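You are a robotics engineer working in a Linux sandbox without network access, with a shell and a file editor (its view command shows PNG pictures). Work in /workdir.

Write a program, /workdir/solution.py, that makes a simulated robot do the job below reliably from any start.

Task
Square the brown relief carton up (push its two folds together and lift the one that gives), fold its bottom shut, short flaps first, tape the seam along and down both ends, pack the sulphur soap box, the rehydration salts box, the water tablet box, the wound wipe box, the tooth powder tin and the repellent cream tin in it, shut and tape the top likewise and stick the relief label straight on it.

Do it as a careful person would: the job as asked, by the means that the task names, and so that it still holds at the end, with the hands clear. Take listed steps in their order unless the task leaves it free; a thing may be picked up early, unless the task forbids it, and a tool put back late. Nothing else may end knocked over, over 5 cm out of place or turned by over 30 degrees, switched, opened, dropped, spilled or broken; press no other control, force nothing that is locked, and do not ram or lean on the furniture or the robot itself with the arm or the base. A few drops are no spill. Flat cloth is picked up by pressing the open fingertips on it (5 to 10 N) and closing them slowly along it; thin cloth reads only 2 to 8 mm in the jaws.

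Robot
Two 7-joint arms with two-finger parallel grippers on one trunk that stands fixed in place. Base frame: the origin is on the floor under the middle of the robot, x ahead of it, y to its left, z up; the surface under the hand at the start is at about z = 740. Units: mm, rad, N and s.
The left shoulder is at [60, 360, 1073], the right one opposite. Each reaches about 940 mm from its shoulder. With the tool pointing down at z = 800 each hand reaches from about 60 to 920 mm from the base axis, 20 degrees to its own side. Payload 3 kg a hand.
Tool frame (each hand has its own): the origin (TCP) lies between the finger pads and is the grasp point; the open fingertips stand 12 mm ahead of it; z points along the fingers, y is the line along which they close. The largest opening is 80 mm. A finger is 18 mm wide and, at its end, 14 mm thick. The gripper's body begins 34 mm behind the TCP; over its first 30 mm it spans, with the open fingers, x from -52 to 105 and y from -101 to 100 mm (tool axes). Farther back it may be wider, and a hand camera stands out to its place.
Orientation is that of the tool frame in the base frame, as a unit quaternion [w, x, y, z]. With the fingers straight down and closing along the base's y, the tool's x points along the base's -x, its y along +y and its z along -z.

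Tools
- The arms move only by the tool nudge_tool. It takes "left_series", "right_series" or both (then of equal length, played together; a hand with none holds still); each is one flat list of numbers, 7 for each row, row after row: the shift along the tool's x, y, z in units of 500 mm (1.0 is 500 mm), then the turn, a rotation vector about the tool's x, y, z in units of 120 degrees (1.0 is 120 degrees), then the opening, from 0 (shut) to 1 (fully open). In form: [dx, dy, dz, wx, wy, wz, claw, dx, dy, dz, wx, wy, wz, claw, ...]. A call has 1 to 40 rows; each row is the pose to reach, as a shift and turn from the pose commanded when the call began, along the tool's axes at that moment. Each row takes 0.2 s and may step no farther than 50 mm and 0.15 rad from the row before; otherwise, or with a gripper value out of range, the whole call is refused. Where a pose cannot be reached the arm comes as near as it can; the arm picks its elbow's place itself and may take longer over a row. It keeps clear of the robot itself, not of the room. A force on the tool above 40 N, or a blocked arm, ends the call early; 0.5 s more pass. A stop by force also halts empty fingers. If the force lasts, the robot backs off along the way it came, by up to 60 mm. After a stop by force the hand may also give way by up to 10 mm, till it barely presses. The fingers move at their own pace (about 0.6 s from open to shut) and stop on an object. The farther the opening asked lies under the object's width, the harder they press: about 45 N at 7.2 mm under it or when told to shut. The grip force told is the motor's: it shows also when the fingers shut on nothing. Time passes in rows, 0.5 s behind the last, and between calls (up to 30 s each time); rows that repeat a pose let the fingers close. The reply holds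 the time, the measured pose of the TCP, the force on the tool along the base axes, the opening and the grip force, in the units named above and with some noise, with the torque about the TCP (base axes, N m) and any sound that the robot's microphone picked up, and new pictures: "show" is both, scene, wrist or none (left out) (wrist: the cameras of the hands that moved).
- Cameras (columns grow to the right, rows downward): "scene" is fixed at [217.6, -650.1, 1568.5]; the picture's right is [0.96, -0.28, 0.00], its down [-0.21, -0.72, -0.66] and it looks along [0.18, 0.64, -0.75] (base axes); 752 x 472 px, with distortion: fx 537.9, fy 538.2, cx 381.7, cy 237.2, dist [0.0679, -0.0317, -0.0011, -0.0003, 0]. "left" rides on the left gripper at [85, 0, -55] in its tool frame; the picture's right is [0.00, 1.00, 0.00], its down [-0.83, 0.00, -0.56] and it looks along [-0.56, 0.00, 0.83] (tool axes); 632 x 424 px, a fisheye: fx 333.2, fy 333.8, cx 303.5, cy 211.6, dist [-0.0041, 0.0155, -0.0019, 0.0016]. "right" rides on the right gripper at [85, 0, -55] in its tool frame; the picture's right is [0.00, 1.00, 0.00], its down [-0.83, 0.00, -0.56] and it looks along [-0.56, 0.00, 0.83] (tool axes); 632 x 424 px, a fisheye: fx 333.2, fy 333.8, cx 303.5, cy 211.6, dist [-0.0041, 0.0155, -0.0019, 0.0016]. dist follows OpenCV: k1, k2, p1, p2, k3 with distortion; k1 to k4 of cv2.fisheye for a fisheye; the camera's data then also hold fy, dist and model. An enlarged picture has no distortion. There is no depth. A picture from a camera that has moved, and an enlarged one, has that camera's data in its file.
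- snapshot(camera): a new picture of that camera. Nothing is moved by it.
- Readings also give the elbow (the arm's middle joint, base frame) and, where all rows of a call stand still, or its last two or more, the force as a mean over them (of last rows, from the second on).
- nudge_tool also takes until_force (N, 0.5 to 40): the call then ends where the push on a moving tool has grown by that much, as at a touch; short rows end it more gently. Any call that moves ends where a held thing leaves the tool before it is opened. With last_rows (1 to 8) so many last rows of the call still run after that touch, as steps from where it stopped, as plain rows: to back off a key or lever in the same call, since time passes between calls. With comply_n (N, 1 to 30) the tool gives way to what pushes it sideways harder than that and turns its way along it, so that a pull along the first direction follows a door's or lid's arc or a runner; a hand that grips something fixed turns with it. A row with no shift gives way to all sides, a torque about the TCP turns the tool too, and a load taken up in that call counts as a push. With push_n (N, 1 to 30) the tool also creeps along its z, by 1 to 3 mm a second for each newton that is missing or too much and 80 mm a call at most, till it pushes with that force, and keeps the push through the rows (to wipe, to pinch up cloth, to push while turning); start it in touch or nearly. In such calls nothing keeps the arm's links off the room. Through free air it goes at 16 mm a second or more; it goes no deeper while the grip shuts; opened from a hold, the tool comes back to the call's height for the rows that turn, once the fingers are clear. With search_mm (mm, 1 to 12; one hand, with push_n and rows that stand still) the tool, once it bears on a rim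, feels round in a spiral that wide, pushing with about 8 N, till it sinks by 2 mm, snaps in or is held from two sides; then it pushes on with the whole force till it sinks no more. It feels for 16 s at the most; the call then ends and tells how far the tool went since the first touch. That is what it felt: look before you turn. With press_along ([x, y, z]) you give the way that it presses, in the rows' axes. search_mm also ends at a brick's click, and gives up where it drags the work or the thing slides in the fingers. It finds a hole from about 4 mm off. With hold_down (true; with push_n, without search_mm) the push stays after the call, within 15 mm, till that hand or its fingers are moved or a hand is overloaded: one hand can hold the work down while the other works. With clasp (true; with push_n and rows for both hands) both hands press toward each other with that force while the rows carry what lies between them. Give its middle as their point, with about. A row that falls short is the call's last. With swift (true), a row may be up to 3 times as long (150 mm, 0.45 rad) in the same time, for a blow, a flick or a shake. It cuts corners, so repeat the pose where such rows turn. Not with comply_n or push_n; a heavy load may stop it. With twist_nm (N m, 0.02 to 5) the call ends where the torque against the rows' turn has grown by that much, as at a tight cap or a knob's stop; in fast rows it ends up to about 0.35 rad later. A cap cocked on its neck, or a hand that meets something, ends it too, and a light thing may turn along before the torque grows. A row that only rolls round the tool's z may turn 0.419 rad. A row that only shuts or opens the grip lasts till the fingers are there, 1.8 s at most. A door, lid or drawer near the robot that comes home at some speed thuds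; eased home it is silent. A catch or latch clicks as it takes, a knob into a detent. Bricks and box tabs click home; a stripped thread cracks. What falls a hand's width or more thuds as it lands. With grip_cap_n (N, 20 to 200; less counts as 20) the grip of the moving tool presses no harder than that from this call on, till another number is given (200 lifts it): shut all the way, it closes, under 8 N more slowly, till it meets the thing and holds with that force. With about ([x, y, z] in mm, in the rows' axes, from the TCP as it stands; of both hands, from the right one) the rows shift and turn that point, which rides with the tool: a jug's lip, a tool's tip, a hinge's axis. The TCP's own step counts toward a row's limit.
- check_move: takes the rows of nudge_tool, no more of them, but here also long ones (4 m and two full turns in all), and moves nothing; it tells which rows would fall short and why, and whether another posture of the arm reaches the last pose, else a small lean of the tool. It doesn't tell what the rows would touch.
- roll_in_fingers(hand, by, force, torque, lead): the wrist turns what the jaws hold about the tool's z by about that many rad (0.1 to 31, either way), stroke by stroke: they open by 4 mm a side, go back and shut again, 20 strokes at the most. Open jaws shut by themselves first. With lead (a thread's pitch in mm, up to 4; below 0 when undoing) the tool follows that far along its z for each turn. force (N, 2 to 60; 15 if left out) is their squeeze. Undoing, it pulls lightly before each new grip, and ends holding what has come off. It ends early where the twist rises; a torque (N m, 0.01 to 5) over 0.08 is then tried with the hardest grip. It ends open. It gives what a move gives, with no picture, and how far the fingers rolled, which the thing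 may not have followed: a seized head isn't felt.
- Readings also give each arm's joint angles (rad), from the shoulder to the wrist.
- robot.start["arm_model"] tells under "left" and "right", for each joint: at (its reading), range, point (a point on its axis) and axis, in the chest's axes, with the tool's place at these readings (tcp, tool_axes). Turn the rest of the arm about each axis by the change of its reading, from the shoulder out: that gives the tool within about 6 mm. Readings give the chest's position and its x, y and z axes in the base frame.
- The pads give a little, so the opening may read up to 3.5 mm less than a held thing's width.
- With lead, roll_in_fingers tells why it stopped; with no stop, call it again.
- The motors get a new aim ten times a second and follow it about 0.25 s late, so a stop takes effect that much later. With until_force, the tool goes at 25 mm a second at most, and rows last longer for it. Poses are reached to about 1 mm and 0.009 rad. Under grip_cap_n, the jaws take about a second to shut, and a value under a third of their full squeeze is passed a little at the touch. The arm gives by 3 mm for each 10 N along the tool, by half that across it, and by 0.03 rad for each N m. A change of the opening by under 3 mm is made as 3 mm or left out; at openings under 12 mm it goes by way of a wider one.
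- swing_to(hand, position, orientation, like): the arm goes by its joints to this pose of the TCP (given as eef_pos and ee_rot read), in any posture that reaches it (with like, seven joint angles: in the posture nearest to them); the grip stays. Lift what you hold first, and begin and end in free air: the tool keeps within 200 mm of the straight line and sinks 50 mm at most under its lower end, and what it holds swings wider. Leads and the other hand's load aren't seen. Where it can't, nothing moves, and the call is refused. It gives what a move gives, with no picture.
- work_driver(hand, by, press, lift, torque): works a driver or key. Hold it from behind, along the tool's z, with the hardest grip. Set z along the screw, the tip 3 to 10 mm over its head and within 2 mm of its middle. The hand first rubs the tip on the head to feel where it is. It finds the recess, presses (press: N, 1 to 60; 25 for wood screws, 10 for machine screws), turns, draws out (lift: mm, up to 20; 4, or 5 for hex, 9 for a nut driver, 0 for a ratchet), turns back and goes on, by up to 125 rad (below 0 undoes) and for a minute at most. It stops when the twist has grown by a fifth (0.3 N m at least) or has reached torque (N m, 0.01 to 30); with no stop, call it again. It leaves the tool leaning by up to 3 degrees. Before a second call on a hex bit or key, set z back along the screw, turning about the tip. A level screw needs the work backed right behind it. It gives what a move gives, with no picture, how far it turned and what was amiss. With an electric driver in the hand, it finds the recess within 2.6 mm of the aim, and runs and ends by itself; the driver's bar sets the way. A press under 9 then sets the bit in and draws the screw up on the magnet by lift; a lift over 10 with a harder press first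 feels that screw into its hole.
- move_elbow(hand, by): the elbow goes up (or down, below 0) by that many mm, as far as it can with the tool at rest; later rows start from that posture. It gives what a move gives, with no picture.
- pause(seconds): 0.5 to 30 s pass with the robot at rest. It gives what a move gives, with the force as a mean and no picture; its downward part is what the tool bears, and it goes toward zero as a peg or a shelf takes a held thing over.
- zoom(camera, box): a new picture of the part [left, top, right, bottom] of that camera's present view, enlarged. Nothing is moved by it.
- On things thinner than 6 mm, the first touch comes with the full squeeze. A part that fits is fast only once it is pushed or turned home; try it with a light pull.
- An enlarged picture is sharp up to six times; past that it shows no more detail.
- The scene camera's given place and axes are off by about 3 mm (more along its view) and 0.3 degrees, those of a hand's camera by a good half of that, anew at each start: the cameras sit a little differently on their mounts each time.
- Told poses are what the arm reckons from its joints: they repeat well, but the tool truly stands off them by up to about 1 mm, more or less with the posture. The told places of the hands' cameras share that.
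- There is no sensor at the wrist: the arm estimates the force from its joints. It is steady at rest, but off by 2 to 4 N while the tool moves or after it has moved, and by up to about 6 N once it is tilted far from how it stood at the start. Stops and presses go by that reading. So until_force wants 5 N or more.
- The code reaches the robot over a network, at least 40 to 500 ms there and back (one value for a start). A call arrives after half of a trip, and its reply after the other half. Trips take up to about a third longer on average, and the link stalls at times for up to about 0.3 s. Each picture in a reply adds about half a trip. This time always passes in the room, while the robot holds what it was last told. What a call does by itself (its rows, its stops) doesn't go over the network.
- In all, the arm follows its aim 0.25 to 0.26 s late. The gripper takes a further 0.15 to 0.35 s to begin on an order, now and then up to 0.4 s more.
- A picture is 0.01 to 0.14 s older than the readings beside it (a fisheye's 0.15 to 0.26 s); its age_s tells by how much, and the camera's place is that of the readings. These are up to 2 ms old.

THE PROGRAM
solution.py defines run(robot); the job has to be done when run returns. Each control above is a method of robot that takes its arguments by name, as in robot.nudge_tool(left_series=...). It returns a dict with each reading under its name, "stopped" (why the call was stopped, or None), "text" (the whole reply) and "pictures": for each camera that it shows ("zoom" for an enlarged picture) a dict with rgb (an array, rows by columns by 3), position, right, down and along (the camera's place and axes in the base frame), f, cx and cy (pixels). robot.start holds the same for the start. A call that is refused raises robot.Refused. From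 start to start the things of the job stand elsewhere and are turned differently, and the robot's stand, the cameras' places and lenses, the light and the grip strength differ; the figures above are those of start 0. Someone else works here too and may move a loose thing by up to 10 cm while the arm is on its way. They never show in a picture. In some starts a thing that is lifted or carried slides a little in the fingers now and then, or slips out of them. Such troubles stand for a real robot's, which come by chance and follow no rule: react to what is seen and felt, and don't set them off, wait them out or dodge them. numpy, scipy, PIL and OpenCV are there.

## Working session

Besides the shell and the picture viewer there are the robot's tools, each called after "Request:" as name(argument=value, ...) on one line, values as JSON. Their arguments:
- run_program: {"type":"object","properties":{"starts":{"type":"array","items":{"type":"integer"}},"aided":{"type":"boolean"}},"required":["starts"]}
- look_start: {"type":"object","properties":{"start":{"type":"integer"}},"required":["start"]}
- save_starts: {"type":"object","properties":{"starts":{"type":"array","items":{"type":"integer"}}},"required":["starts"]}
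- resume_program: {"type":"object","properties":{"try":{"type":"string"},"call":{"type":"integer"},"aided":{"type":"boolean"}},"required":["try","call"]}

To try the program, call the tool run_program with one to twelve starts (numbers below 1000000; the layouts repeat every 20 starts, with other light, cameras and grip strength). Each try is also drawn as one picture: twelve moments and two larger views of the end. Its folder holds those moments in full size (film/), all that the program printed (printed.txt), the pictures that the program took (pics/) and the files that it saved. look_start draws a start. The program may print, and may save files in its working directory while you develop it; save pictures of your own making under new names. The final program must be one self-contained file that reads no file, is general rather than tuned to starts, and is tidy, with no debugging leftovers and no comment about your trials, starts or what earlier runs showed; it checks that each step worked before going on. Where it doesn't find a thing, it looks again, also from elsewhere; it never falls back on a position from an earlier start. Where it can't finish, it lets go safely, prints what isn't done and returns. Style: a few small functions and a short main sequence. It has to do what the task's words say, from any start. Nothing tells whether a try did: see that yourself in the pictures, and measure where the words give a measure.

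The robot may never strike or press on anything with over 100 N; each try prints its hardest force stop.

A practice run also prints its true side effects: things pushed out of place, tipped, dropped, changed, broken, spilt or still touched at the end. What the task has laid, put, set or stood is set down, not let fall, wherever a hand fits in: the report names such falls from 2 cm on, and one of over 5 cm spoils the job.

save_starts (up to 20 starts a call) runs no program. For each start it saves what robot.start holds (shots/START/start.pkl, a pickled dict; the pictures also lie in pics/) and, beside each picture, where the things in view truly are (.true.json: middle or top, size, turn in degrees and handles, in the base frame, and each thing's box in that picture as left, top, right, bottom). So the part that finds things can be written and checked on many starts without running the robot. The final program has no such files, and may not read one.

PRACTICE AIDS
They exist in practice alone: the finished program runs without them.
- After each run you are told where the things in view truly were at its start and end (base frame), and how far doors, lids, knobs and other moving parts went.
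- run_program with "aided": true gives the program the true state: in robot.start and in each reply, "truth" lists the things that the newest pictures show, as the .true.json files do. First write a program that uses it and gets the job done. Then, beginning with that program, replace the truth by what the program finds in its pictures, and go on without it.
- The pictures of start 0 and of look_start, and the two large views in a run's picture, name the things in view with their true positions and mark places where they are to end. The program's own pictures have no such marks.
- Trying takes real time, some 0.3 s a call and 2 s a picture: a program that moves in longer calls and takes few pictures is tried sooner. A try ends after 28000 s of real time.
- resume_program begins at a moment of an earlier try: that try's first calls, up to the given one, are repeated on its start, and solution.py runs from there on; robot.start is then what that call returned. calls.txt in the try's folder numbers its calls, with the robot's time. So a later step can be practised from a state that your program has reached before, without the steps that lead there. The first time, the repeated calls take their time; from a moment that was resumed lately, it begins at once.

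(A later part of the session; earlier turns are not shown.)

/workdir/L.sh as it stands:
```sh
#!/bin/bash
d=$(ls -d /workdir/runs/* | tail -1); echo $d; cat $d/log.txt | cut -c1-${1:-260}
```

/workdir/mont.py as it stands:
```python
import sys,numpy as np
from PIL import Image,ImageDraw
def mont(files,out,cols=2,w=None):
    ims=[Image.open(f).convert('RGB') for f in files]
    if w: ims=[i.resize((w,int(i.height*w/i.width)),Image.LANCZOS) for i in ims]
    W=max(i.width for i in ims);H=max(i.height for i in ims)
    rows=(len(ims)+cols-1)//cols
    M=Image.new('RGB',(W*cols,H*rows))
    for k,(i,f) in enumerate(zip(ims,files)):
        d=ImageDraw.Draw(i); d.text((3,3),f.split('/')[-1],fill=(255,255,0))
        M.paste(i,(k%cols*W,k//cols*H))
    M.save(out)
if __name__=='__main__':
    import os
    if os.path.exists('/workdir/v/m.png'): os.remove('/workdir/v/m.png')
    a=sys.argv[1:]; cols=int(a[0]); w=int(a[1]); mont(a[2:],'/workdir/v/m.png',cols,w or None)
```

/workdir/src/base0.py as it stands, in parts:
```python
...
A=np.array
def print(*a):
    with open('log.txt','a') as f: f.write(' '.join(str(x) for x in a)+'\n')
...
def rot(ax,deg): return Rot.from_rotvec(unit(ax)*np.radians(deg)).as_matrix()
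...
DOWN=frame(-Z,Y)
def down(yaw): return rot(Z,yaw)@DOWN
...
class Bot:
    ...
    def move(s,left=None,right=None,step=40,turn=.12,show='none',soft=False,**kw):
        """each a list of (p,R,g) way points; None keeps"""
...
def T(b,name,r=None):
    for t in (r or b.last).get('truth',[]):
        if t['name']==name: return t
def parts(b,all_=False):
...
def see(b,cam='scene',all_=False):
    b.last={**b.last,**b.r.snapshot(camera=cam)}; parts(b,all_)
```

```bash
cd /workdir; cat runs/018_start8/calls.txt | tail -7; cat > src/e1.py <<'E'
sd=lambda a:np.sin(np.radians(a)); cd=lambda a:np.cos(np.radians(a))
def J(b): print('   q',b.last['left_joint angles'],b.last['right_joint angles'])
def main(b):
    pl,pr=b.cmd['left'][0],b.cmd['right'][0]
    b.move(left=(pl+[0,60,60],None),right=(pr+[0,-40,60],None),show='scene'); parts(b)
    b.last=b.r.pause(seconds=10); see(b)
    c=T(b,'brown relief carton'); th=T(b,'brown relief carton right wall')['now']
    Rc=rot(Z,c['yaw']+90); o=A([*c['centre'][:2],740])
    P=lambda u,v,z:o+Rc@A([u,v,z])
    v0=-115/np.tan(np.radians(th))
    def hands(mid,Q,gap,al=90,g=80):
        out={}
        for h,s in(('left',1),('right',-1)):
            R=Q@rot(X,-s*al)@down(s*90)
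            out[h]=(mid+Q@A([0,s*gap/2,0])-R[:,2]*12,R,g)
        return out
    mid=P(0,v0,115); Q=Rc@rot(Y,-90)
    b.move(left=(mid+[0,220,120],down(0)),right=(mid+[0,-220,120],down(0)))
    b.move(**hands(mid+[0,0,100],Q,330),show='scene'); J(b)
    b.move(**hands(mid,Q,300),show='scene'); J(b); parts(b)
    b.move(**hands(mid,Q,232),step=8,show='scene'); parts(b)
    b.move(**hands(mid,Q,216),step=3,show='scene'); parts(b)
    b.move(**hands(mid+[0,0,70],Q,216),step=15,show='scene'); parts(b)
    b.move(**hands(mid+[0,0,70],Rc,216),show='scene'); parts(b); J(b)
    c=T(b,'brown relief carton'); dz=c['centre'][2]-881
    b.move(**hands(mid+[0,0,70-dz],Rc,216),step=8,show='scene'); parts(b)
    b.move(**hands(mid+[0,0,70-dz],Rc,280),step=8,show='scene'); parts(b)
E
cat src/base0.py src/e1.py > solution.py
```

```text
14 31.9 s nudge_tool
15 33.3 s nudge_tool
16 34.7 s nudge_tool
17 36.2 s nudge_tool
18 37.6 s nudge_tool
19 39.1 s nudge_tool
20 39.5 s snapshot
```

Request:
resume_program(try="018_start8", call=17, aided=true)

```text
start 8: the program ran to its end; ended at 58 s after 7 calls; force stops 1, the hardest at 40 N; side effects: relief gun is still touched; picture: runs/019_start8/film.png
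truly, at the start (base frame, mm): brown relief carton middle [403.0, -235.0, 742.0], turned -90.0 degrees; sulphur soap box middle [279.0, -74.0, 754.0], turned 87.0 degrees; brown relief carton inside top [363.0, -235.0, 838.0], turned -90.0 degrees; rehydration salts box middle [400.0, 62.0, 756.0], turned -102.0 degrees; water tablet box middle [271.0, 114.0, 752.0], turned 140.0 degrees; wound wipe box middle [604.0, 161.0, 755.0], turned -171.0 degrees; tooth powder tin middle [418.0, 173.0, 757.0], turned -168.0 degrees; repellent cream tin middle [504.0, 170.0, 754.0], turned 111.0 degrees; relief label middle [516.0, -34.0, 815.0], turned -90.0 degrees; carton leaflet middle [757.0, -330.0, 873.0], turned -90.0 degrees; label feeder middle [544.0, -34.0, 777.0], turned -90.0 degrees; brown relief carton back top flap middle [497.0, -425.0, 752.0], turned to 0.0 degrees (shut 90.0, open 0.0); brown relief carton left top flap middle [493.0, -220.0, 749.0], turned to 0.0 degrees (shut 90.0, open 0.0); brown relief carton right top flap middle [493.0, -440.0, 745.0], turned to -0.0 degrees (shut 90.0, open 0.0); brown relief carton front top flap middle [497.0, -235.0, 742.0], turned to 0.0 degrees (shut 90.0, open 0.0); brown relief carton back wall middle [403.0, -425.0, 752.0], turned to 178.0 degrees (shut 90.0, open 0.0)
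truly, at the end (base frame, mm): brown relief carton middle [354.0, -346.0, 742.0], turned -91.0 degrees; sulphur soap box middle [279.0, -74.0, 754.0], turned 87.0 degrees; brown relief carton left wall middle [355.0, -282.0, 827.0], turned to 59.8 degrees (shut 90.0, open 0.0); brown relief carton right wall middle [351.0, -505.0, 825.0], turned to 59.8 degrees (shut 90.0, open 0.0); brown relief carton left top flap middle [445.0, -284.0, 827.0], turned to 0.0 degrees (shut 90.0, open 0.0); brown relief carton left bottom flap middle [265.0, -280.0, 827.0], turned to 0.0 degrees (shut 90.0, open 0.0); brown relief carton right top flap middle [440.0, -507.0, 825.0], turned to -0.0 degrees (shut 90.0, open 0.0); brown relief carton right bottom flap middle [261.0, -503.0, 825.0], turned to 0.0 degrees (shut 90.0, open 0.0); brown relief carton back wall middle [352.0, -441.0, 910.0], turned to 120.2 degrees (shut 90.0, open 0.0); brown relief carton back top flap middle [446.0, -443.0, 910.0], turned to 0.1 degrees (shut 90.0, open 0.0); brown relief carton back bottom flap middle [258.0, -439.0, 909.0], turned to 0.4 degrees (shut 90.0, open 0.0); brown relief carton front top flap middle [448.0, -348.0, 742.0], turned to 0.3 degrees (shut 90.0, open 0.0); brown relief carton front bottom flap middle [260.0, -344.0, 742.0], turned to 0.1 degrees (shut 90.0, open 0.0); label feeder middle [544.0, -34.0, 777.0], turned -90.0 degrees; carton leaflet middle [757.0, -330.0, 873.0], turned -90.0 degrees
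truly, parts that move: brown relief carton back top flap turns from 90 (shut) to 0 (open) degrees: 0 at the start, 0 to 0.1 on the way, 0.1 at the end; brown relief carton left top flap turns from 90 (shut) to 0 (open) degrees: 0 at the start, 0 to 0 on the way, 0 at the end; brown relief carton right top flap turns from 90 (shut) to 0 (open) degrees: -0 at the start, -0 to -0 on the way, -0 at the end; brown relief carton front top flap turns from 90 (shut) to 0 (open) degrees: 0 at the start, 0 to 0.3 on the way, 0.3 at the end; brown relief carton back wall turns from 90 (shut) to 0 (open) degrees: 178 at the start, 45 to 178 on the way, 120.2 at the end; brown relief carton left wall turns from 90 (shut) to 0 (open) degrees: 31 at the start, 31 to 135.1 on the way, 59.8 at the end; brown relief carton right wall turns from 90 (shut) to 0 (open) degrees: 31 at the start, 31 to 135 on the way, 59.8 at the end; brown relief carton left bottom flap turns from 90 (shut) to 0 (open) degrees: 0 at the start, 0 to 0 on the way, 0 at the end
```

```bash
cd /workdir; ./L.sh 170; d=$(ls -d runs/* | tail -1); python3 mont.py 3 400 $(ls $d/pics/*scene.png | tail -9)
```

```text
/workdir/runs/019_start8
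[38] l [357, -132, 920] e[0, 0, 0] 0.00 F[3, 0, 0] 
[38] r [352, -543, 966] e[0, 1, 1] 0.00 F[1, -1, -2] 
   T C [354.0, -346.0, 742.0] yaw -91.0 tilt 0 | kbf 0 | ktf 0 | kw 115 | lbf 0 | ltf 0 | lw 65 | rbf 0 | rtf -0 | rw 65
   T C [354.0, -346.0, 742.0] yaw -91.0 tilt 0 | kbf 0 | ktf 0 | kw 120 | lbf 0 | ltf 0 | lw 60 | rbf 0 | rtf -0 | rw 60
[52] l [353, -193, 975] e[0, 0, 0] 0.01 F[1, 1, 0] 
[52] r [353, -632, 976] e[0, 1, 1] 0.01 F[1, 1, -1] 
[56] l [357, -236, 955] e[1, 0, 0] 0.01 F[-2, 0, 1] 
[56] r [350, -590, 956] e[1, 0, 1] 0.00 F[1, 0, 4] 
   q [0.271, 0.569, 0.721, 2.136, 2.32, 0.929, -1.454] [1.117, -0.876, -2.105, 2.11, 0.29, 1.78, -0.747]
[58] l [358, -247, 879] e[2, 4, 24] 0.00 F[-2, -1, 0] in row 3 (right hand): the force on the tool passed its limit at 40 N (t
[58] r [350, -578, 882] e[0, -3, 27] 0.01 F[1, 1, 4] in row 3 (right hand): the force on the tool passed its limit at 40 N (t
HALT stopped in row 3 (right hand): the force on the tool passed its limit at 40 N (the readings are from after the stop); the commanded pose is now the measured one
```

View /workdir/v/m.png

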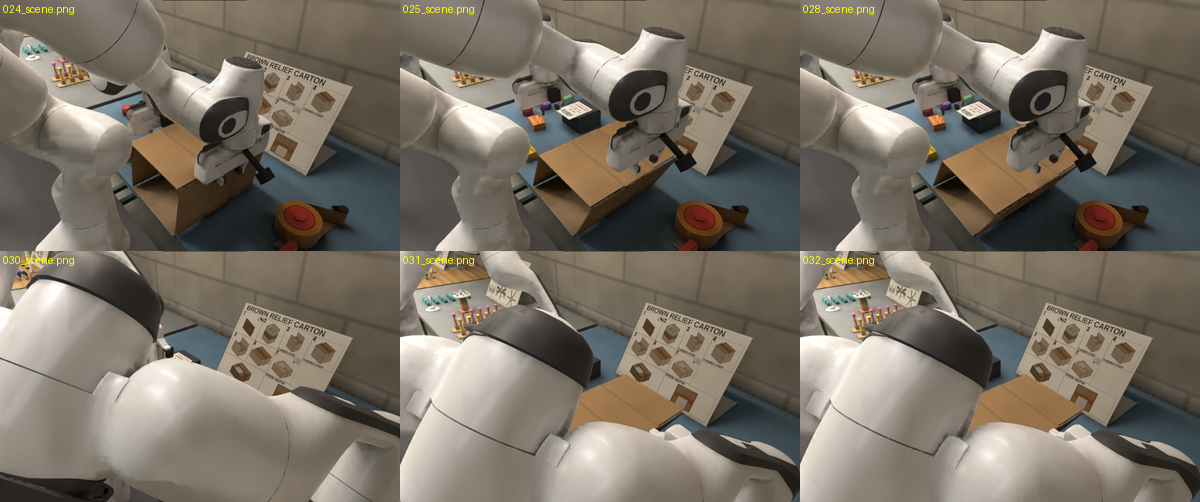

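```bash
cd /workdir; cat > src/e1.py <<'E'
sd=lambda a:np.sin(np.radians(a)); cd=lambda a:np.cos(np.radians(a))
def main(b):
    o=A([357,-246,740.]); Rc=rot(Z,-1)
    P=lambda u,v,z:o+Rc@A([u,v,z])
    RL=Rc@down(-90); RR=Rc@down(90)
    def dia(t,g,al,ar,vb,c=0,zb=0):
        g0=np.degrees(np.arctan2(190*sd(t),220+190*cd(t))); e=max(0,g0-g)
        L=A([vb+220*cd(e),zb+2+220*sd(e)]); R=A([vb-190*cd(t-e),zb+2+190*sd(t-e)])
        l=(P(0,L[0]+(9-c)*cd(al),L[1]-9*sd(al)+11),Rc@rot(X,-al)@down(-90))
        r=(P(0,R[0]-(9-c)*cd(ar),R[1]-9*sd(ar)+5),Rc@rot(X,ar)@down(90))
        return l,r
    def go(K,**kw):
        W=[dia(*k) for k in K]
        b.move(left=[w[0] for w in W],right=[w[1] for w in W],show='scene',**kw); parts(b)
    k=lambda t:(t,11,max(0,t-75)*.3,max(0,t-75)*.15,-110-(t-30)*.7)
    go([k(t) for t in (114,118,122,126)])
    b.r.pause(seconds=30)
    go([k(t) for t in range(122,101,-4)])
    go([k(t) for t in range(98,85,-4)])
    pl,pr=b.cmd['left'][0],b.cmd['right'][0]
    b.move(left=(pl+[0,60,60],None),right=(pr+[0,-40,60],None),show='scene'); parts(b)
    for i in range(4):
        b.last=b.r.pause(seconds=5*2**min(i,2)); see(b)
E
cat src/base0.py src/e1.py > solution.py
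```

```text
(no output)
```

Request:
resume_program(try="016_start8", call=13, aided=true)

```text
start 8: the program ran to its end; ended at 127 s after 13 calls; force stops 0; side effects: none; picture: runs/020_start8/film.png
truly, at the start (base frame, mm): brown relief carton middle [403.0, -235.0, 742.0], turned -90.0 degrees; sulphur soap box middle [279.0, -74.0, 754.0], turned 87.0 degrees; brown relief carton inside top [363.0, -235.0, 838.0], turned -90.0 degrees; rehydration salts box middle [400.0, 62.0, 756.0], turned -102.0 degrees; water tablet box middle [271.0, 114.0, 752.0], turned 140.0 degrees; wound wipe box middle [604.0, 161.0, 755.0], turned -171.0 degrees; tooth powder tin middle [418.0, 173.0, 757.0], turned -168.0 degrees; repellent cream tin middle [504.0, 170.0, 754.0], turned 111.0 degrees; relief label middle [516.0, -34.0, 815.0], turned -90.0 degrees; carton leaflet middle [757.0, -330.0, 873.0], turned -90.0 degrees; label feeder middle [544.0, -34.0, 777.0], turned -90.0 degrees; brown relief carton back top flap middle [497.0, -425.0, 752.0], turned to 0.0 degrees (shut 90.0, open 0.0); brown relief carton left top flap middle [493.0, -220.0, 749.0], turned to 0.0 degrees (shut 90.0, open 0.0); brown relief carton right top flap middle [493.0, -440.0, 745.0], turned to -0.0 degrees (shut 90.0, open 0.0); brown relief carton front top flap middle [497.0, -235.0, 742.0], turned to 0.0 degrees (shut 90.0, open 0.0); brown relief carton back wall middle [403.0, -425.0, 752.0], turned to 178.0 degrees (shut 90.0, open 0.0)
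truly, at the end (base frame, mm): brown relief carton middle [355.0, -347.0, 742.0], turned -91.0 degrees; sulphur soap box middle [279.0, -74.0, 754.0], turned 87.0 degrees; rehydration salts box middle [400.0, 62.0, 756.0], turned -102.0 degrees; wound wipe box middle [604.0, 161.0, 755.0], turned -171.0 degrees; tooth powder tin middle [418.0, 173.0, 757.0], turned -168.0 degrees; repellent cream tin middle [504.0, 170.0, 754.0], turned 111.0 degrees; relief label middle [516.0, -34.0, 815.0], turned -90.0 degrees; brown relief carton left wall middle [357.0, -247.0, 838.0], turned to 82.9 degrees (shut 90.0, open 0.0); brown relief carton right wall middle [352.0, -471.0, 838.0], turned to 82.9 degrees (shut 90.0, open 0.0); brown relief carton left bottom flap middle [267.0, -245.0, 838.0], turned to 0.0 degrees (shut 90.0, open 0.0); brown relief carton left top flap middle [447.0, -249.0, 838.0], turned to 0.0 degrees (shut 90.0, open 0.0); brown relief carton right top flap middle [442.0, -473.0, 838.0], turned to -0.0 degrees (shut 90.0, open 0.0); brown relief carton right bottom flap middle [262.0, -468.0, 838.0], turned to 0.0 degrees (shut 90.0, open 0.0); brown relief carton back wall middle [354.0, -370.0, 934.0], turned to 97.1 degrees (shut 90.0, open 0.0); brown relief carton back top flap middle [448.0, -372.0, 934.0], turned to 0.1 degrees (shut 90.0, open 0.0); brown relief carton back bottom flap middle [260.0, -368.0, 934.0], turned to 0.4 degrees (shut 90.0, open 0.0)
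truly, parts that move: brown relief carton back top flap turns from 90 (shut) to 0 (open) degrees: 0 at the start, 0 to 0.1 on the way, 0.1 at the end; brown relief carton left top flap turns from 90 (shut) to 0 (open) degrees: 0 at the start, 0 to 0 on the way, 0 at the end; brown relief carton right top flap turns from 90 (shut) to 0 (open) degrees: -0 at the start, -0 to -0 on the way, -0 at the end; brown relief carton front top flap turns from 90 (shut) to 0 (open) degrees: 0 at the start, 0 to 0.1 on the way, 0.1 at the end; brown relief carton back wall turns from 90 (shut) to 0 (open) degrees: 178 at the start, 45 to 178 on the way, 97.1 at the end; brown relief carton left wall turns from 90 (shut) to 0 (open) degrees: 31 at the start, 31 to 135 on the way, 82.9 at the end; brown relief carton right wall turns from 90 (shut) to 0 (open) degrees: 31 at the start, 31 to 135 on the way, 82.9 at the end; brown relief carton left bottom flap turns from 90 (shut) to 0 (open) degrees: 0 at the start, 0 to 0 on the way, 0 at the end
```

```bash
cd /workdir; ./L.sh 170
```

```text
/workdir/runs/020_start8
[32] l [359, -252, 903] e[2, 4, 0] 0.02 F[2, 15, 0] 
[32] r [354, -462, 934] e[0, -4, 0] 0.01 F[0, -17, 0] 
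   T C [354.0, -373.0, 816.0] yaw -91.0 tilt 43 | fbf 0 | ftf 0 | kbf 0 | ktf 0 | kw 45 | lbf 0 | ltf 0 | lw 135 | rbf 0 | rtf -0 | rw 135
[64] l [358, -217, 877] e[0, 0, 0] 0.01 F[0, 2, -1] 
[64] r [353, -489, 921] e[0, 0, -1] 0.01 F[1, -2, 0] 
   T C [352.0, -357.0, 785.0] yaw -91.0 tilt 23 | fbf 0 | ftf 0 | kbf 0 | ktf 0 | kw 72 | lbf 0 | ltf 0 | lw 108 | rbf 0 | rtf -0 | rw 108
[66] l [357, -192, 855] e[-1, 0, -1] 0.01 F[1, 0, 0] 
[66] r [352, -504, 908] e[0, 1, 0] 0.00 F[1, -1, 0] 
   T C [355.0, -347.0, 742.0] yaw -91.0 tilt 0 | fbf -0 | ftf 0 | kbf 0 | ktf 0 | kw 97 | lbf 0 | ltf 0 | lw 83 | rbf 0 | rtf -0 | rw 83
[68] l [358, -132, 916] e[0, 0, 0] 0.01 F[1, 0, -2] 
[68] r [352, -545, 968] e[-1, 0, 0] 0.00 F[0, 0, -1] 
   T C [355.0, -347.0, 742.0] yaw -91.0 tilt 0 | kbf 0 | ktf 0 | kw 97 | lbf 0 | ltf 0 | lw 83 | rbf 0 | rtf -0 | rw 83
   T C [355.0, -347.0, 742.0] yaw -91.0 tilt 0 | kbf 0 | ktf 0 | kw 97 | lbf 0 | ltf 0 | lw 83 | rbf 0 | rtf -0 | rw 83
   T C [355.0, -347.0, 742.0] yaw -91.0 tilt 0 | kbf 0 | ktf 0 | kw 97 | lbf 0 | ltf 0 | lw 83 | rbf 0 | rtf -0 | rw 83
   T C [355.0, -347.0, 742.0] yaw -91.0 tilt 0 | kbf 0 | ktf 0 | kw 97 | lbf 0 | ltf 0 | lw 83 | rbf 0 | rtf -0 | rw 83
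   T C [355.0, -347.0, 742.0] yaw -91.0 tilt 0 | kbf 0 | ktf 0 | kw 97 | lbf 0 | ltf 0 | lw 83 | rbf 0 | rtf -0 | rw 83
```

```bash
cd /workdir; cat runs/020_start8/calls.txt | sed -n 14,20p; cat > src/e1.py <<'E'
sd=lambda a:np.sin(np.radians(a)); cd=lambda a:np.cos(np.radians(a))
def J(b): print('   q',b.last['left_joint angles'],b.last['right_joint angles'])
def main(b):
    see(b)
    c=T(b,'brown relief carton'); th=T(b,'brown relief carton right wall')['now']
    Rc=rot(Z,c['yaw']+90); o=A([*c['centre'][:2],740])
    P=lambda u,v,z:o+Rc@A([u,v,z])
    v0=-135/np.tan(np.radians(th))
    def hands(mid,Q,gap,al=90,g=60):
        out={}
        for h,s in(('left',1),('right',-1)):
            R=Q@rot(X,-s*al)@down(s*90)
            out[h]=(mid+Q@A([0,s*gap/2,0])-R[:,2]*12,R,g)
        return out
    mid=P(0,v0,135); Q=Rc@rot(Y,-90)
    b.move(left=(mid+[0,180,120],down(0)),right=(mid+[0,-180,120],down(0)))
    b.move(**hands(mid+[0,0,100],Q,280)); J(b)
    b.move(**hands(mid,Q,270),show='scene'); J(b); parts(b)
    b.move(**hands(mid,Q,232),step=8,show='scene'); parts(b)
    b.move(**hands(mid,Q,218),step=3,show='scene'); parts(b)
    b.move(**hands(mid+[0,0,70],Q,218),step=15,show='scene'); parts(b)
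    b.move(**hands(mid+[0,0,70],Rc,218),show='scene'); parts(b); J(b)
    dz=mid[2]+70-881
    b.move(**hands(mid+[0,0,70-dz],Rc,218),step=8,show='scene'); parts(b)
    b.move(**hands(mid+[0,0,70-dz],Rc,280),step=8,show='scene'); parts(b)
    b.move(**hands(mid+[0,0,200],Rc,400))
    b.move(left=([400,200,1100],DOWN),right=([400,-600,1100],DOWN),show='scene'); parts(b); J(b)
E
cat src/base0.py src/e1.py > solution.py
```

```text
14 31.7 s nudge_tool
15 62.5 s pause
16 64.5 s nudge_tool
17 66.2 s nudge_tool
18 67.6 s nudge_tool
19 73.4 s pause
20 73.7 s snapshot
```

Request:
resume_program(try="020_start8", call=18, aided=true)

```text
start 8: the program ran to its end; ended at 87 s after 10 calls; force stops 1, the hardest at 40 N; side effects: relief carton right is still touched; relief carton left is still touched; picture: runs/021_start8/film.png
truly, at the start (base frame, mm): brown relief carton middle [403.0, -235.0, 742.0], turned -90.0 degrees; sulphur soap box middle [279.0, -74.0, 754.0], turned 87.0 degrees; brown relief carton inside top [363.0, -235.0, 838.0], turned -90.0 degrees; rehydration salts box middle [400.0, 62.0, 756.0], turned -102.0 degrees; water tablet box middle [271.0, 114.0, 752.0], turned 140.0 degrees; wound wipe box middle [604.0, 161.0, 755.0], turned -171.0 degrees; tooth powder tin middle [418.0, 173.0, 757.0], turned -168.0 degrees; repellent cream tin middle [504.0, 170.0, 754.0], turned 111.0 degrees; relief label middle [516.0, -34.0, 815.0], turned -90.0 degrees; carton leaflet middle [757.0, -330.0, 873.0], turned -90.0 degrees; label feeder middle [544.0, -34.0, 777.0], turned -90.0 degrees; brown relief carton back top flap middle [497.0, -425.0, 752.0], turned to 0.0 degrees (shut 90.0, open 0.0); brown relief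 carton left top flap middle [493.0, -220.0, 749.0], turned to 0.0 degrees (shut 90.0, open 0.0); brown relief carton right top flap middle [493.0, -440.0, 745.0], turned to -0.0 degrees (shut 90.0, open 0.0); brown relief carton front top flap middle [497.0, -235.0, 742.0], turned to 0.0 degrees (shut 90.0, open 0.0); brown relief carton back wall middle [403.0, -425.0, 752.0], turned to 178.0 degrees (shut 90.0, open 0.0)
truly, at the end (base frame, mm): brown relief carton middle [246.0, -362.0, 861.0], turned -90.0 degrees; sulphur soap box middle [279.0, -74.0, 754.0], turned 87.0 degrees; brown relief carton inside top [311.0, -362.0, 943.0], turned -90.0 degrees; brown relief carton right wall middle [329.0, -476.0, 909.0], turned to 89.1 degrees (shut 90.0, open 0.0); brown relief carton left wall middle [331.0, -252.0, 909.0], turned to 89.1 degrees (shut 90.0, open 0.0); brown relief carton left top flap middle [375.0, -252.0, 830.0], turned to -0.4 degrees (shut 90.0, open 0.0); brown relief carton right top flap middle [373.0, -476.0, 830.0], turned to 0.1 degrees (shut 90.0, open 0.0); brown relief carton right bottom flap middle [285.0, -476.0, 987.0], turned to 0.0 degrees (shut 90.0, open 0.0); brown relief carton left bottom flap middle [287.0, -252.0, 987.0], turned to 0.0 degrees (shut 90.0, open 0.0); brown relief carton back wall middle [415.0, -366.0, 956.0], turned to 90.9 degrees (shut 90.0, open 0.0); brown relief carton back top flap middle [460.0, -366.0, 874.0], turned to 0.1 degrees (shut 90.0, open 0.0); brown relief carton back bottom flap middle [368.0, -366.0, 1038.0], turned to 0.4 degrees (shut 90.0, open 0.0); brown relief carton front top flap middle [294.0, -362.0, 781.0], turned to 3.5 degrees (shut 90.0, open 0.0); brown relief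 carton front bottom flap middle [199.0, -362.0, 943.0], turned to -0.7 degrees (shut 90.0, open 0.0); red tape gun middle [427.0, -651.0, 769.0], turned 2.0 degrees; label feeder middle [544.0, -34.0, 777.0], turned -90.0 degrees
truly, parts that move: brown relief carton back top flap turns from 90 (shut) to 0 (open) degrees: 0 at the start, 0 to 0.1 on the way, 0.1 at the end; brown relief carton left top flap turns from 90 (shut) to 0 (open) degrees: 0 at the start, -0.4 to 0 on the way, -0.4 at the end; brown relief carton right top flap turns from 90 (shut) to 0 (open) degrees: -0 at the start, -0 to 0.1 on the way, 0.1 at the end; brown relief carton front top flap turns from 90 (shut) to 0 (open) degrees: 0 at the start, 0 to 3.6 on the way, 3.5 at the end; brown relief carton back wall turns from 90 (shut) to 0 (open) degrees: 178 at the start, 45 to 178 on the way, 90.9 at the end; brown relief carton left wall turns from 90 (shut) to 0 (open) degrees: 31 at the start, 31 to 135 on the way, 89.1 at the end; brown relief carton right wall turns from 90 (shut) to 0 (open) degrees: 31 at the start, 31 to 135 on the way, 89.1 at the end; brown relief carton left bottom flap turns from 90 (shut) to 0 (open) degrees: 0 at the start, 0 to 0 on the way, 0 at the end
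```

```bash
cd /workdir; ./L.sh 170; d=$(ls -d runs/* | tail -1); python3 mont.py 3 400 $(ls $d/pics/*scene.png | tail -6)
```

```text
/workdir/runs/021_start8
   T C [355.0, -347.0, 742.0] yaw -91.0 tilt 0 | kbf 0 | ktf 0 | kw 97 | lbf 0 | ltf 0 | lw 83 | rbf 0 | rtf -0 | rw 83
[72] l [355, -184, 995] e[1, 0, 0] 0.01 F[1, 1, 0] 
[72] r [355, -544, 994] e[0, 0, -1] 0.00 F[2, -1, -1] 
[75] l [358, -212, 976] e[0, 0, 1] 0.00 F[-1, 0, 0] 
[75] r [352, -516, 974] e[0, 0, 0] 0.01 F[-1, 1, 4] 
   q [0.426, 0.396, 0.52, 2.232, 2.342, 1.03, -1.328] [1.009, -0.789, -1.963, 2.349, 0.372, 1.649, -0.757]
[76] l [357, -217, 876] e[0, 0, 1] 0.00 F[0, -1, -1] 
[76] r [352, -510, 874] e[-1, 0, -1] 0.01 F[0, 1, 4] 
   q [0.468, 0.668, 0.454, 2.138, 2.311, 1.112, -1.487] [1.183, -0.972, -2.194, 2.288, 0.222, 1.517, -0.824]
   T C [355.0, -347.0, 742.0] yaw -91.0 tilt 0 | fbf -0 | ftf 0 | kbf 0 | ktf 0 | kw 97 | lbf 0 | ltf 0 | lw 83 | rbf 0 | rtf -0 | rw 83
[78] l [358, -234, 876] e[1, 2, 1] 0.00 F[-1, 1, 0] 
[78] r [353, -493, 875] e[0, -1, 0] 0.01 F[1, -1, 5] 
   T C [355.0, -353.0, 742.0] yaw -91.0 tilt 0 | fbf 0 | ftf 0 | kbf 0 | ktf 0 | kw 94 | lbf 0 | ltf 0 | lw 86 | rbf 0 | rtf -0 | rw 86
[79] l [358, -238, 876] e[1, 5, 0] 0.01 F[-3, 13, 4] 
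[79] r [353, -489, 875] e[0, -5, 0] 0.01 F[1, -11, 8] w60.8 g2.2 
   T C [355.0, -363.0, 742.0] yaw -92.0 tilt 0 | fbf 0 | ftf 0 | kbf 0 | ktf 0 | kw 90 | lbf 0 | ltf 0 | lw 90 | rbf 0 | rtf -0 | rw 90
[81] l [358, -238, 943] e[1, 5, -2] 0.00 F[-2, 14, -1] 
[81] r [353, -490, 944] e[0, -5, -1] 0.01 F[1, -11, 2] 
   T C [355.0, -364.0, 810.0] yaw -92.0 tilt 0 | fbf 0 | ftf 0 | kbf 0 | ktf 0 | kw 90 | lbf 0 | ltf 0 | lw 90 | rbf 0 | rtf -0 | rw 90
[85] l [358, -238, 943] e[1, 5, -2] 0.01 F[-1, 11, -2] 
[85] r [353, -490, 944] e[0, -5, -1] 0.00 F[-1, -11, 2] 
   TEXT ['the right upper arm leant on something, up to 6 N']
   T C [245.0, -361.0, 871.0] yaw -90.0 tilt 59 | fbf -1 | ftf 0 | kbf 0 | ktf 0 | kw 91 | lbf 0 | ltf 0 | lw 89 | rbf 0 | rtf -0 | rw 89
   q [0.239, 0.625, 0.754, 2.115, 2.292, 0.902, 0.087] [1.335, -0.545, -2.26, 2.382, 0.538, 1.681, 0.552]
[87] l [359, -239, 921] e[3, 4, 40] 0.01 F[0, 1, -1] in row 5 (left hand): the force on the tool passed its limit at 40 N (th
[87] r [353, -491, 920] e[0, -6, 39] 0.01 F[0, 0, 3] in row 5 (left hand): the force on the tool passed its limit at 40 N (th
HALT stopped in row 5 (left hand): the force on the tool passed its limit at 40 N (the readings are from after the stop); the commanded pose is now the measured one
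```

View /workdir/v/m.png

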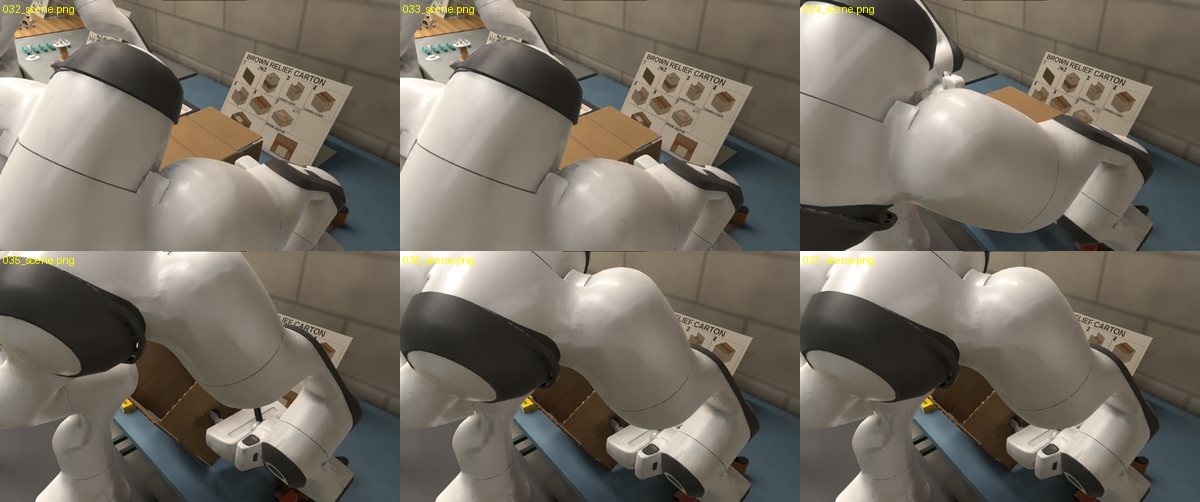

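```bash
cd /workdir; cat runs/021_start8/calls.txt | sed -n 19,30p | tr '\n' ';'; cat > src/e1.py <<'E'
sd=lambda a:np.sin(np.radians(a)); cd=lambda a:np.cos(np.radians(a))
def J(b): print('   q',b.last['left_joint angles'],b.last['right_joint angles'])
def main(b):
    def hands(mid,Q,gap,al=90,g=60):
        out={}
        for h,s in(('left',1),('right',-1)):
            R=Q@rot(X,-s*al)@down(s*90)
            out[h]=(mid+Q@A([0,s*gap/2,0])-R[:,2]*12,R,g)
        return out
    mid=(b.cmd['left'][0]+b.cmd['right'][0])/2; Rc=rot(Z,-1); Q=Rc@rot(Y,-90)
    for h,w in hands(mid,Q,218).items(): b.cmd[h]=w[:2]
    mid=A([490,-290,945.])
    b.move(**hands(mid,Q,218))
    b.move(**hands(mid,Rc,218),show='scene'); parts(b); J(b)
    mid[2]=885
    b.move(**hands(mid,Rc,218),step=10)
    b.move(**hands(mid-[0,0,15],Rc,218),step=3,until_force=6)
    mid=(b.cmd['left'][0]+b.cmd['right'][0])/2
    b.move(**hands(mid,Rc,280),step=8,show='scene'); parts(b)
    c=T(b,'brown relief carton'); o=A(c['centre'])+Rc@A([96,0,45.5]); print(o)
    def push(f,al,rho=42,out=0):
        W={}
        for h,s in(('left',1),('right',-1)):
            R=Rc@rot(X,-s*al)@DOWN
            W[h]=(o+Rc@A([24,s*(113+out-rho*sd(f)),rho*cd(f)])-s*14*R[:,1]-12*R[:,2],R,0)
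        return W
    def go(K,**kw):
        W=[push(*k) for k in K]
        b.move(left=[w['left'] for w in W],right=[w['right'] for w in W],show='both',**kw); parts(b)
    b.move(**hands(mid+[0,0,100],Rc,320))
    go([(0,75,42,40)]); J(b)
    go([(f,max(35,75-f*.6)) for f in range(0,46,15)])
    go([(f,max(35,75-f*.6)) for f in range(60,91,15)])
    go([(f,35) for f in (100,110)])
    go([(f,32) for f in (118,125)])
    b.r.pause(seconds=30)
    go([(90,35),(60,40),(30,50,60),(0,50,100,60)])
    b.r.pause(seconds=10); see(b)
E
cat src/base0.py src/e1.py > solution.py
```

```text
19 68.0 s snapshot;20 71.6 s nudge_tool;21 75.1 s nudge_tool;22 76.5 s nudge_tool;23 78.0 s nudge_tool;24 79.4 s nudge_tool;25 81.2 s nudge_tool;26 84.9 s nudge_tool;27 86.7 s nudge_tool;28 87.0 s snapshot;
```

Request:
resume_program(try="021_start8", call=25, aided=true)

```text
start 8: the program crashed; ended at 92 s after 5 calls; force stops 0; side effects: none; picture: runs/022_start8/film.png
truly, at the start (base frame, mm): brown relief carton middle [403.0, -235.0, 742.0], turned -90.0 degrees; sulphur soap box middle [279.0, -74.0, 754.0], turned 87.0 degrees; brown relief carton inside top [363.0, -235.0, 838.0], turned -90.0 degrees; rehydration salts box middle [400.0, 62.0, 756.0], turned -102.0 degrees; water tablet box middle [271.0, 114.0, 752.0], turned 140.0 degrees; wound wipe box middle [604.0, 161.0, 755.0], turned -171.0 degrees; tooth powder tin middle [418.0, 173.0, 757.0], turned -168.0 degrees; repellent cream tin middle [504.0, 170.0, 754.0], turned 111.0 degrees; relief label middle [516.0, -34.0, 815.0], turned -90.0 degrees; carton leaflet middle [757.0, -330.0, 873.0], turned -90.0 degrees; label feeder middle [544.0, -34.0, 777.0], turned -90.0 degrees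; brown relief carton back top flap middle [497.0, -425.0, 752.0], turned to 0.0 degrees (shut 90.0, open 0.0); brown relief carton left top flap middle [493.0, -220.0, 749.0], turned to 0.0 degrees (shut 90.0, open 0.0); brown relief carton right top flap middle [493.0, -440.0, 745.0], turned to -0.0 degrees (shut 90.0, open 0.0); brown relief carton front top flap middle [497.0, -235.0, 742.0], turned to 0.0 degrees (shut 90.0, open 0.0); brown relief carton back wall middle [403.0, -425.0, 752.0], turned to 178.0 degrees (shut 90.0, open 0.0)
truly, at the end (base frame, mm): brown relief carton middle [356.0, -288.0, 881.0], turned -91.0 degrees; sulphur soap box middle [279.0, -74.0, 754.0], turned 87.0 degrees; rehydration salts box middle [400.0, 62.0, 756.0], turned -102.0 degrees; relief label middle [516.0, -34.0, 815.0], turned -90.0 degrees; brown relief carton left wall middle [456.0, -178.0, 881.0], turned to 90.3 degrees (shut 90.0, open 0.0); brown relief carton right wall middle [451.0, -401.0, 881.0], turned to 90.3 degrees (shut 90.0, open 0.0); brown relief carton left top flap middle [456.0, -178.0, 792.0], turned to 0.0 degrees (shut 90.0, open 0.0); brown relief carton left bottom flap middle [456.0, -178.0, 971.0], turned to 0.0 degrees (shut 90.0, open 0.0); brown relief carton right top flap middle [450.0, -401.0, 792.0], turned to -0.0 degrees (shut 90.0, open 0.0); brown relief carton right bottom flap middle [450.0, -401.0, 971.0], turned to 0.0 degrees (shut 90.0, open 0.0); label feeder middle [544.0, -34.0, 777.0], turned -90.0 degrees; brown relief carton back wall middle [550.0, -291.0, 881.0], turned to 89.7 degrees (shut 90.0, open 0.0); brown relief carton back top flap middle [550.0, -291.0, 788.0], turned to 0.1 degrees (shut 90.0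, open 0.0); brown relief carton back bottom flap middle [550.0, -291.0, 975.0], turned to 0.4 degrees (shut 90.0, open 0.0); brown relief carton front top flap middle [357.0, -288.0, 788.0], turned to 0.4 degrees (shut 90.0, open 0.0); red tape gun middle [427.0, -651.0, 769.0], turned 2.0 degrees
truly, parts that move: brown relief carton back top flap turns from 90 (shut) to 0 (open) degrees: 0 at the start, 0 to 0.1 on the way, 0.1 at the end; brown relief carton left top flap turns from 90 (shut) to 0 (open) degrees: 0 at the start, 0 to 0 on the way, 0 at the end; brown relief carton right top flap turns from 90 (shut) to 0 (open) degrees: -0 at the start, -0 to -0 on the way, -0 at the end; brown relief carton front top flap turns from 90 (shut) to 0 (open) degrees: 0 at the start, 0 to 0.4 on the way, 0.4 at the end; brown relief carton back wall turns from 90 (shut) to 0 (open) degrees: 178 at the start, 89.7 to 178 on the way, 89.7 at the end; brown relief carton left wall turns from 90 (shut) to 0 (open) degrees: 82.9 at the start, 82.9 to 90.3 on the way, 90.3 at the end; brown relief carton right wall turns from 90 (shut) to 0 (open) degrees: 82.9 at the start, 82.9 to 90.3 on the way, 90.3 at the end; brown relief carton left bottom flap turns from 90 (shut) to 0 (open) degrees: 0 at the start, 0 to 0 on the way, 0 at the end
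Traceback (most recent call last):
  File "solution.py", line 112, in run
    try: main(b)
         ~~~~^^^
  File "solution.py", line 136, in main
    c=T(b,'brown relief carton'); o=A(c['centre'])+Rc@A([96,0,45.5]); print(o)
                                      ~^^^^^^^^^^
TypeError: 'NoneType' object is not subscriptable
```

```bash
cd /workdir; ./L.sh 170; d=$(ls -d runs/* | tail -1); python3 mont.py 3 400 $(ls $d/pics/*scene.png | tail -6)
```

```text
/workdir/runs/022_start8
[83] l [493, -164, 945] e[1, 5, 0] 0.00 F[-2, 10, 0] 
[83] r [488, -416, 945] e[0, -5, 0] 0.01 F[0, -11, 3] 
[86] l [494, -164, 946] e[1, 5, 0] 0.00 F[-2, 9, 0] 
[86] r [488, -417, 945] e[0, -6, 0] 0.01 F[-1, -10, 2] 
   T C [357.0, -288.0, 946.0] yaw -91.0 tilt 90 | ftf 0 | lbf 0 | ltf 0 | lw 90 | rbf 0 | rtf -0 | rw 90
   q [0.19, 0.611, 0.529, 2.014, 1.997, 1.026, 0.374] [1.641, -0.696, -2.204, 2.248, 0.733, 1.459, 0.677]
[88] l [493, -164, 885] e[1, 5, 0] 0.00 F[-2, 10, 0] 
[88] r [487, -416, 885] e[-1, -5, 0] 0.01 F[0, -9, 3] 
[90] l [494, -164, 882] e[1, 5, 12] 0.00 F[-1, -1, 2] in row 4 (left hand): the force on the tool changed by as much as was as
[90] r [487, -416, 880] e[-1, -5, 10] 0.00 F[0, 0, 3] in row 4 (left hand): the force on the tool changed by as much as was as
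[92] l [493, -138, 880] e[0, 0, 0] 0.00 F[-2, -2, 1] 
[92] r [488, -443, 881] e[0, -1, 0] 0.01 F[-1, 2, 3] 
   T ftf 0 | lbf 0 | ltf 0 | lw 90 | rbf 0 | rtf -0 | rw 90
```

View /workdir/v/m.png

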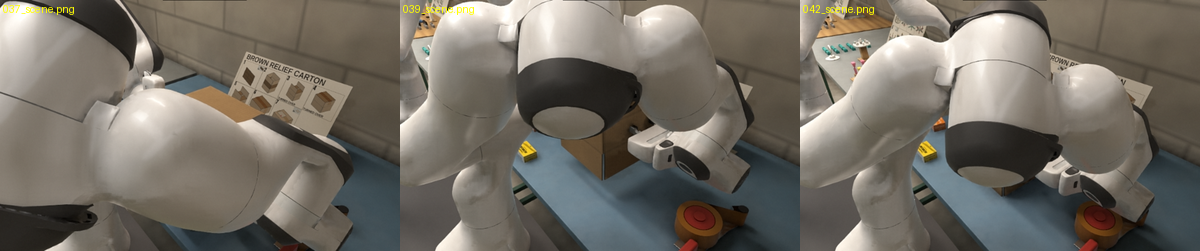

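```bash
cd /workdir; tail -1 runs/022_start8/calls.txt; python3 - <<'E'
s=open('/workdir/src/e1.py').read()
i=s.index("    for h,w in hands(mid,Q,218)"); j=s.index("    def push(")
s=s[:i]+"    Rc=rot(Z,-1.3); o=A([453,-289.5,926.5])\n"+s[j:]
open('/workdir/src/e1.py','w').write(s)
E
cat src/base0.py src/e1.py > solution.py
```

```text
30 91.5 s nudge_tool
```

Request:
resume_program(try="022_start8", call=30, aided=true)

```text
start 8: the program ran to its end; ended at 149 s after 10 calls; force stops 0; side effects: none; picture: runs/023_start8/film.png
truly, at the start (base frame, mm): brown relief carton middle [403.0, -235.0, 742.0], turned -90.0 degrees; sulphur soap box middle [279.0, -74.0, 754.0], turned 87.0 degrees; brown relief carton inside top [363.0, -235.0, 838.0], turned -90.0 degrees; rehydration salts box middle [400.0, 62.0, 756.0], turned -102.0 degrees; water tablet box middle [271.0, 114.0, 752.0], turned 140.0 degrees; wound wipe box middle [604.0, 161.0, 755.0], turned -171.0 degrees; tooth powder tin middle [418.0, 173.0, 757.0], turned -168.0 degrees; repellent cream tin middle [504.0, 170.0, 754.0], turned 111.0 degrees; relief label middle [516.0, -34.0, 815.0], turned -90.0 degrees; carton leaflet middle [757.0, -330.0, 873.0], turned -90.0 degrees; label feeder middle [544.0, -34.0, 777.0], turned -90.0 degrees; brown relief carton back top flap middle [497.0, -425.0, 752.0], turned to 0.0 degrees (shut 90.0, open 0.0); brown relief carton left top flap middle [493.0, -220.0, 749.0], turned to 0.0 degrees (shut 90.0, open 0.0); brown relief carton right top flap middle [493.0, -440.0, 745.0], turned to -0.0 degrees (shut 90.0, open 0.0); brown relief carton front top flap middle [497.0, -235.0, 742.0], turned to 0.0 degrees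 (shut 90.0, open 0.0); brown relief carton back wall middle [403.0, -425.0, 752.0], turned to 178.0 degrees (shut 90.0, open 0.0)
truly, at the end (base frame, mm): brown relief carton middle [355.0, -287.0, 881.0], turned -92.0 degrees; sulphur soap box middle [279.0, -74.0, 754.0], turned 87.0 degrees; brown relief carton inside top [452.0, -289.0, 921.0], turned -92.0 degrees; rehydration salts box middle [400.0, 62.0, 756.0], turned -102.0 degrees; wound wipe box middle [604.0, 161.0, 755.0], turned -171.0 degrees; tooth powder tin middle [418.0, 173.0, 757.0], turned -168.0 degrees; repellent cream tin middle [504.0, 170.0, 754.0], turned 111.0 degrees; relief label middle [516.0, -34.0, 815.0], turned -90.0 degrees; brown relief carton left bottom flap middle [454.0, -223.0, 938.0], turned to 71.8 degrees (shut 90.0, open 0.0); brown relief carton right bottom flap middle [450.0, -355.0, 937.0], turned to 73.3 degrees (shut 90.0, open 0.0); brown relief carton left wall middle [455.0, -177.0, 881.0], turned to 90.0 degrees (shut 90.0, open 0.0); brown relief carton right wall middle [449.0, -401.0, 881.0], turned to 90.0 degrees (shut 90.0, open 0.0); brown relief carton back bottom flap middle [549.0, -291.0, 975.0], turned to 0.4 degrees (shut 90.0, open 0.0); brown relief carton front bottom flap middle [355.0, -287.0, 975.0], turned to 0.0 degrees (shut 90.0, open 0.0); brown relief carton back wall middle [549.0, -292.0, 881.0], turned to 90.0 degrees (shut 90.0, open 0.0); brown relief carton left top flap middle [455.0, -177.0, 792.0], turned to 0.0 degrees (shut 90.0, open 0.0)
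truly, parts that move: brown relief carton back top flap turns from 90 (shut) to 0 (open) degrees: 0 at the start, 0 to 0.1 on the way, 0.1 at the end; brown relief carton left top flap turns from 90 (shut) to 0 (open) degrees: 0 at the start, 0 to 0 on the way, 0 at the end; brown relief carton right top flap turns from 90 (shut) to 0 (open) degrees: -0 at the start, -0 to -0 on the way, -0 at the end; brown relief carton front top flap turns from 90 (shut) to 0 (open) degrees: 0 at the start, 0 to 0.8 on the way, 0.8 at the end; brown relief carton back wall turns from 90 (shut) to 0 (open) degrees: 178 at the start, 89.7 to 178 on the way, 90 at the end; brown relief carton left wall turns from 90 (shut) to 0 (open) degrees: 89.8 at the start, 89.8 to 90.3 on the way, 90 at the end; brown relief carton right wall turns from 90 (shut) to 0 (open) degrees: 89.8 at the start, 89.8 to 90.3 on the way, 90 at the end; brown relief carton left bottom flap turns from 90 (shut) to 0 (open) degrees: 0 at the start, 0 to 118.5 on the way, 71.8 at the end
```

```bash
cd /workdir; ./L.sh 170; d=$(ls -d runs/* | tail -1); python3 mont.py 3 420 $(ls $d/pics/*left.png | tail -6)
```

```text
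/workdir/runs/023_start8
[93] l [494, -119, 981] e[0, 0, 0] 0.01 F[-2, -1, 0] 
[93] r [487, -462, 980] e[0, 1, -1] 0.01 F[1, 1, 4] 
[96] l [481, -129, 986] e[0, 0, 1] 0.01 F[-1, -2, 0] w0.0 g22.4 
[96] r [474, -450, 985] e[1, 1, 0] 0.01 F[0, 1, 3] w0.0 g21.3 
   T C [356.0, -288.0, 881.0] yaw -91.0 tilt 90 | fbf 0 | ftf 0 | kbf 0 | kw 90 | lbf 0 | ltf 0 | lw 90 | rbf 0 | rtf -0 | rw 90
   q [0.26, 0.335, 0.461, 2.14, 1.881, 0.831, -0.949] [1.272, -0.714, -1.838, 2.307, 0.475, 1.328, -0.66]
[99] l [480, -205, 976] e[1, 2, 1] 0.01 F[1, 2, 2] w0.0 g23.2 
[99] r [475, -373, 976] e[0, 0, 1] 0.00 F[0, -4, 5] w0.0 g21.7 
   T C [356.0, -286.0, 881.0] yaw -91.0 tilt 90 | fbf 0 | ftf 0 | kbf 0 | kw 90 | lbf 42 | ltf 0 | lw 90 | rbf 42 | rtf -0 | rw 90
[101] l [479, -224, 948] e[0, -1, 4] 0.01 F[1, -4, 6] w0.0 g23.4 
[101] r [475, -354, 946] e[-1, 2, 1] 0.01 F[-1, 2, 7] w0.0 g21.6 
   T C [356.0, -286.0, 881.0] yaw -92.0 tilt 90 | fbf 0 | ftf 1 | kbf 0 | kw 90 | lbf 82 | lw 90 | rbf 86 | rtf -0 | rw 90
[102] l [478, -224, 933] e[0, -2, 3] 0.01 F[2, -5, 4] w0.0 g23.1 
[102] r [474, -356, 931] e[-1, 3, 1] 0.01 F[0, 6, 5] w0.0 g21.5 
   T C [355.0, -286.0, 881.0] yaw -92.0 tilt 90 | fbf 0 | kbf 0 | kw 90 | lbf 102 | ltf 0 | lw 90 | rbf 106 | rtf -0 | rw 90
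[104] l [479, -220, 922] e[0, -3, 2] 0.01 F[1, -7, 3] w0.0 g23.1 
[104] r [474, -360, 920] e[-1, 3, 0] 0.01 F[1, 7, 4] w0.0 g21.2 
   T C [355.0, -286.0, 881.0] yaw -91.0 tilt 90 | fbf 0 | kbf 0 | kw 90 | lbf 118 | ltf 0 | lw 90 | rbf 120 | rtf -0 | rw 90
[137] l [482, -117, 1045] e[1, 0, 0] 0.01 F[1, -1, 0] w0.0 g22.9 
[137] r [473, -463, 1045] e[0, 0, 0] 0.01 F[0, 1, 2] w0.0 g21.5 
   T C [355.0, -287.0, 881.0] yaw -92.0 tilt 90 | fbf 0 | kbf 0 | kw 90 | lbf 72 | ltf 0 | lw 90 | rbf 73 | rw 90
   T C [355.0, -287.0, 881.0] yaw -92.0 tilt 90 | fbf 0 | kbf 0 | kw 90 | lbf 72 | ltf 0 | lw 90 | rbf 73 | rw 90
```

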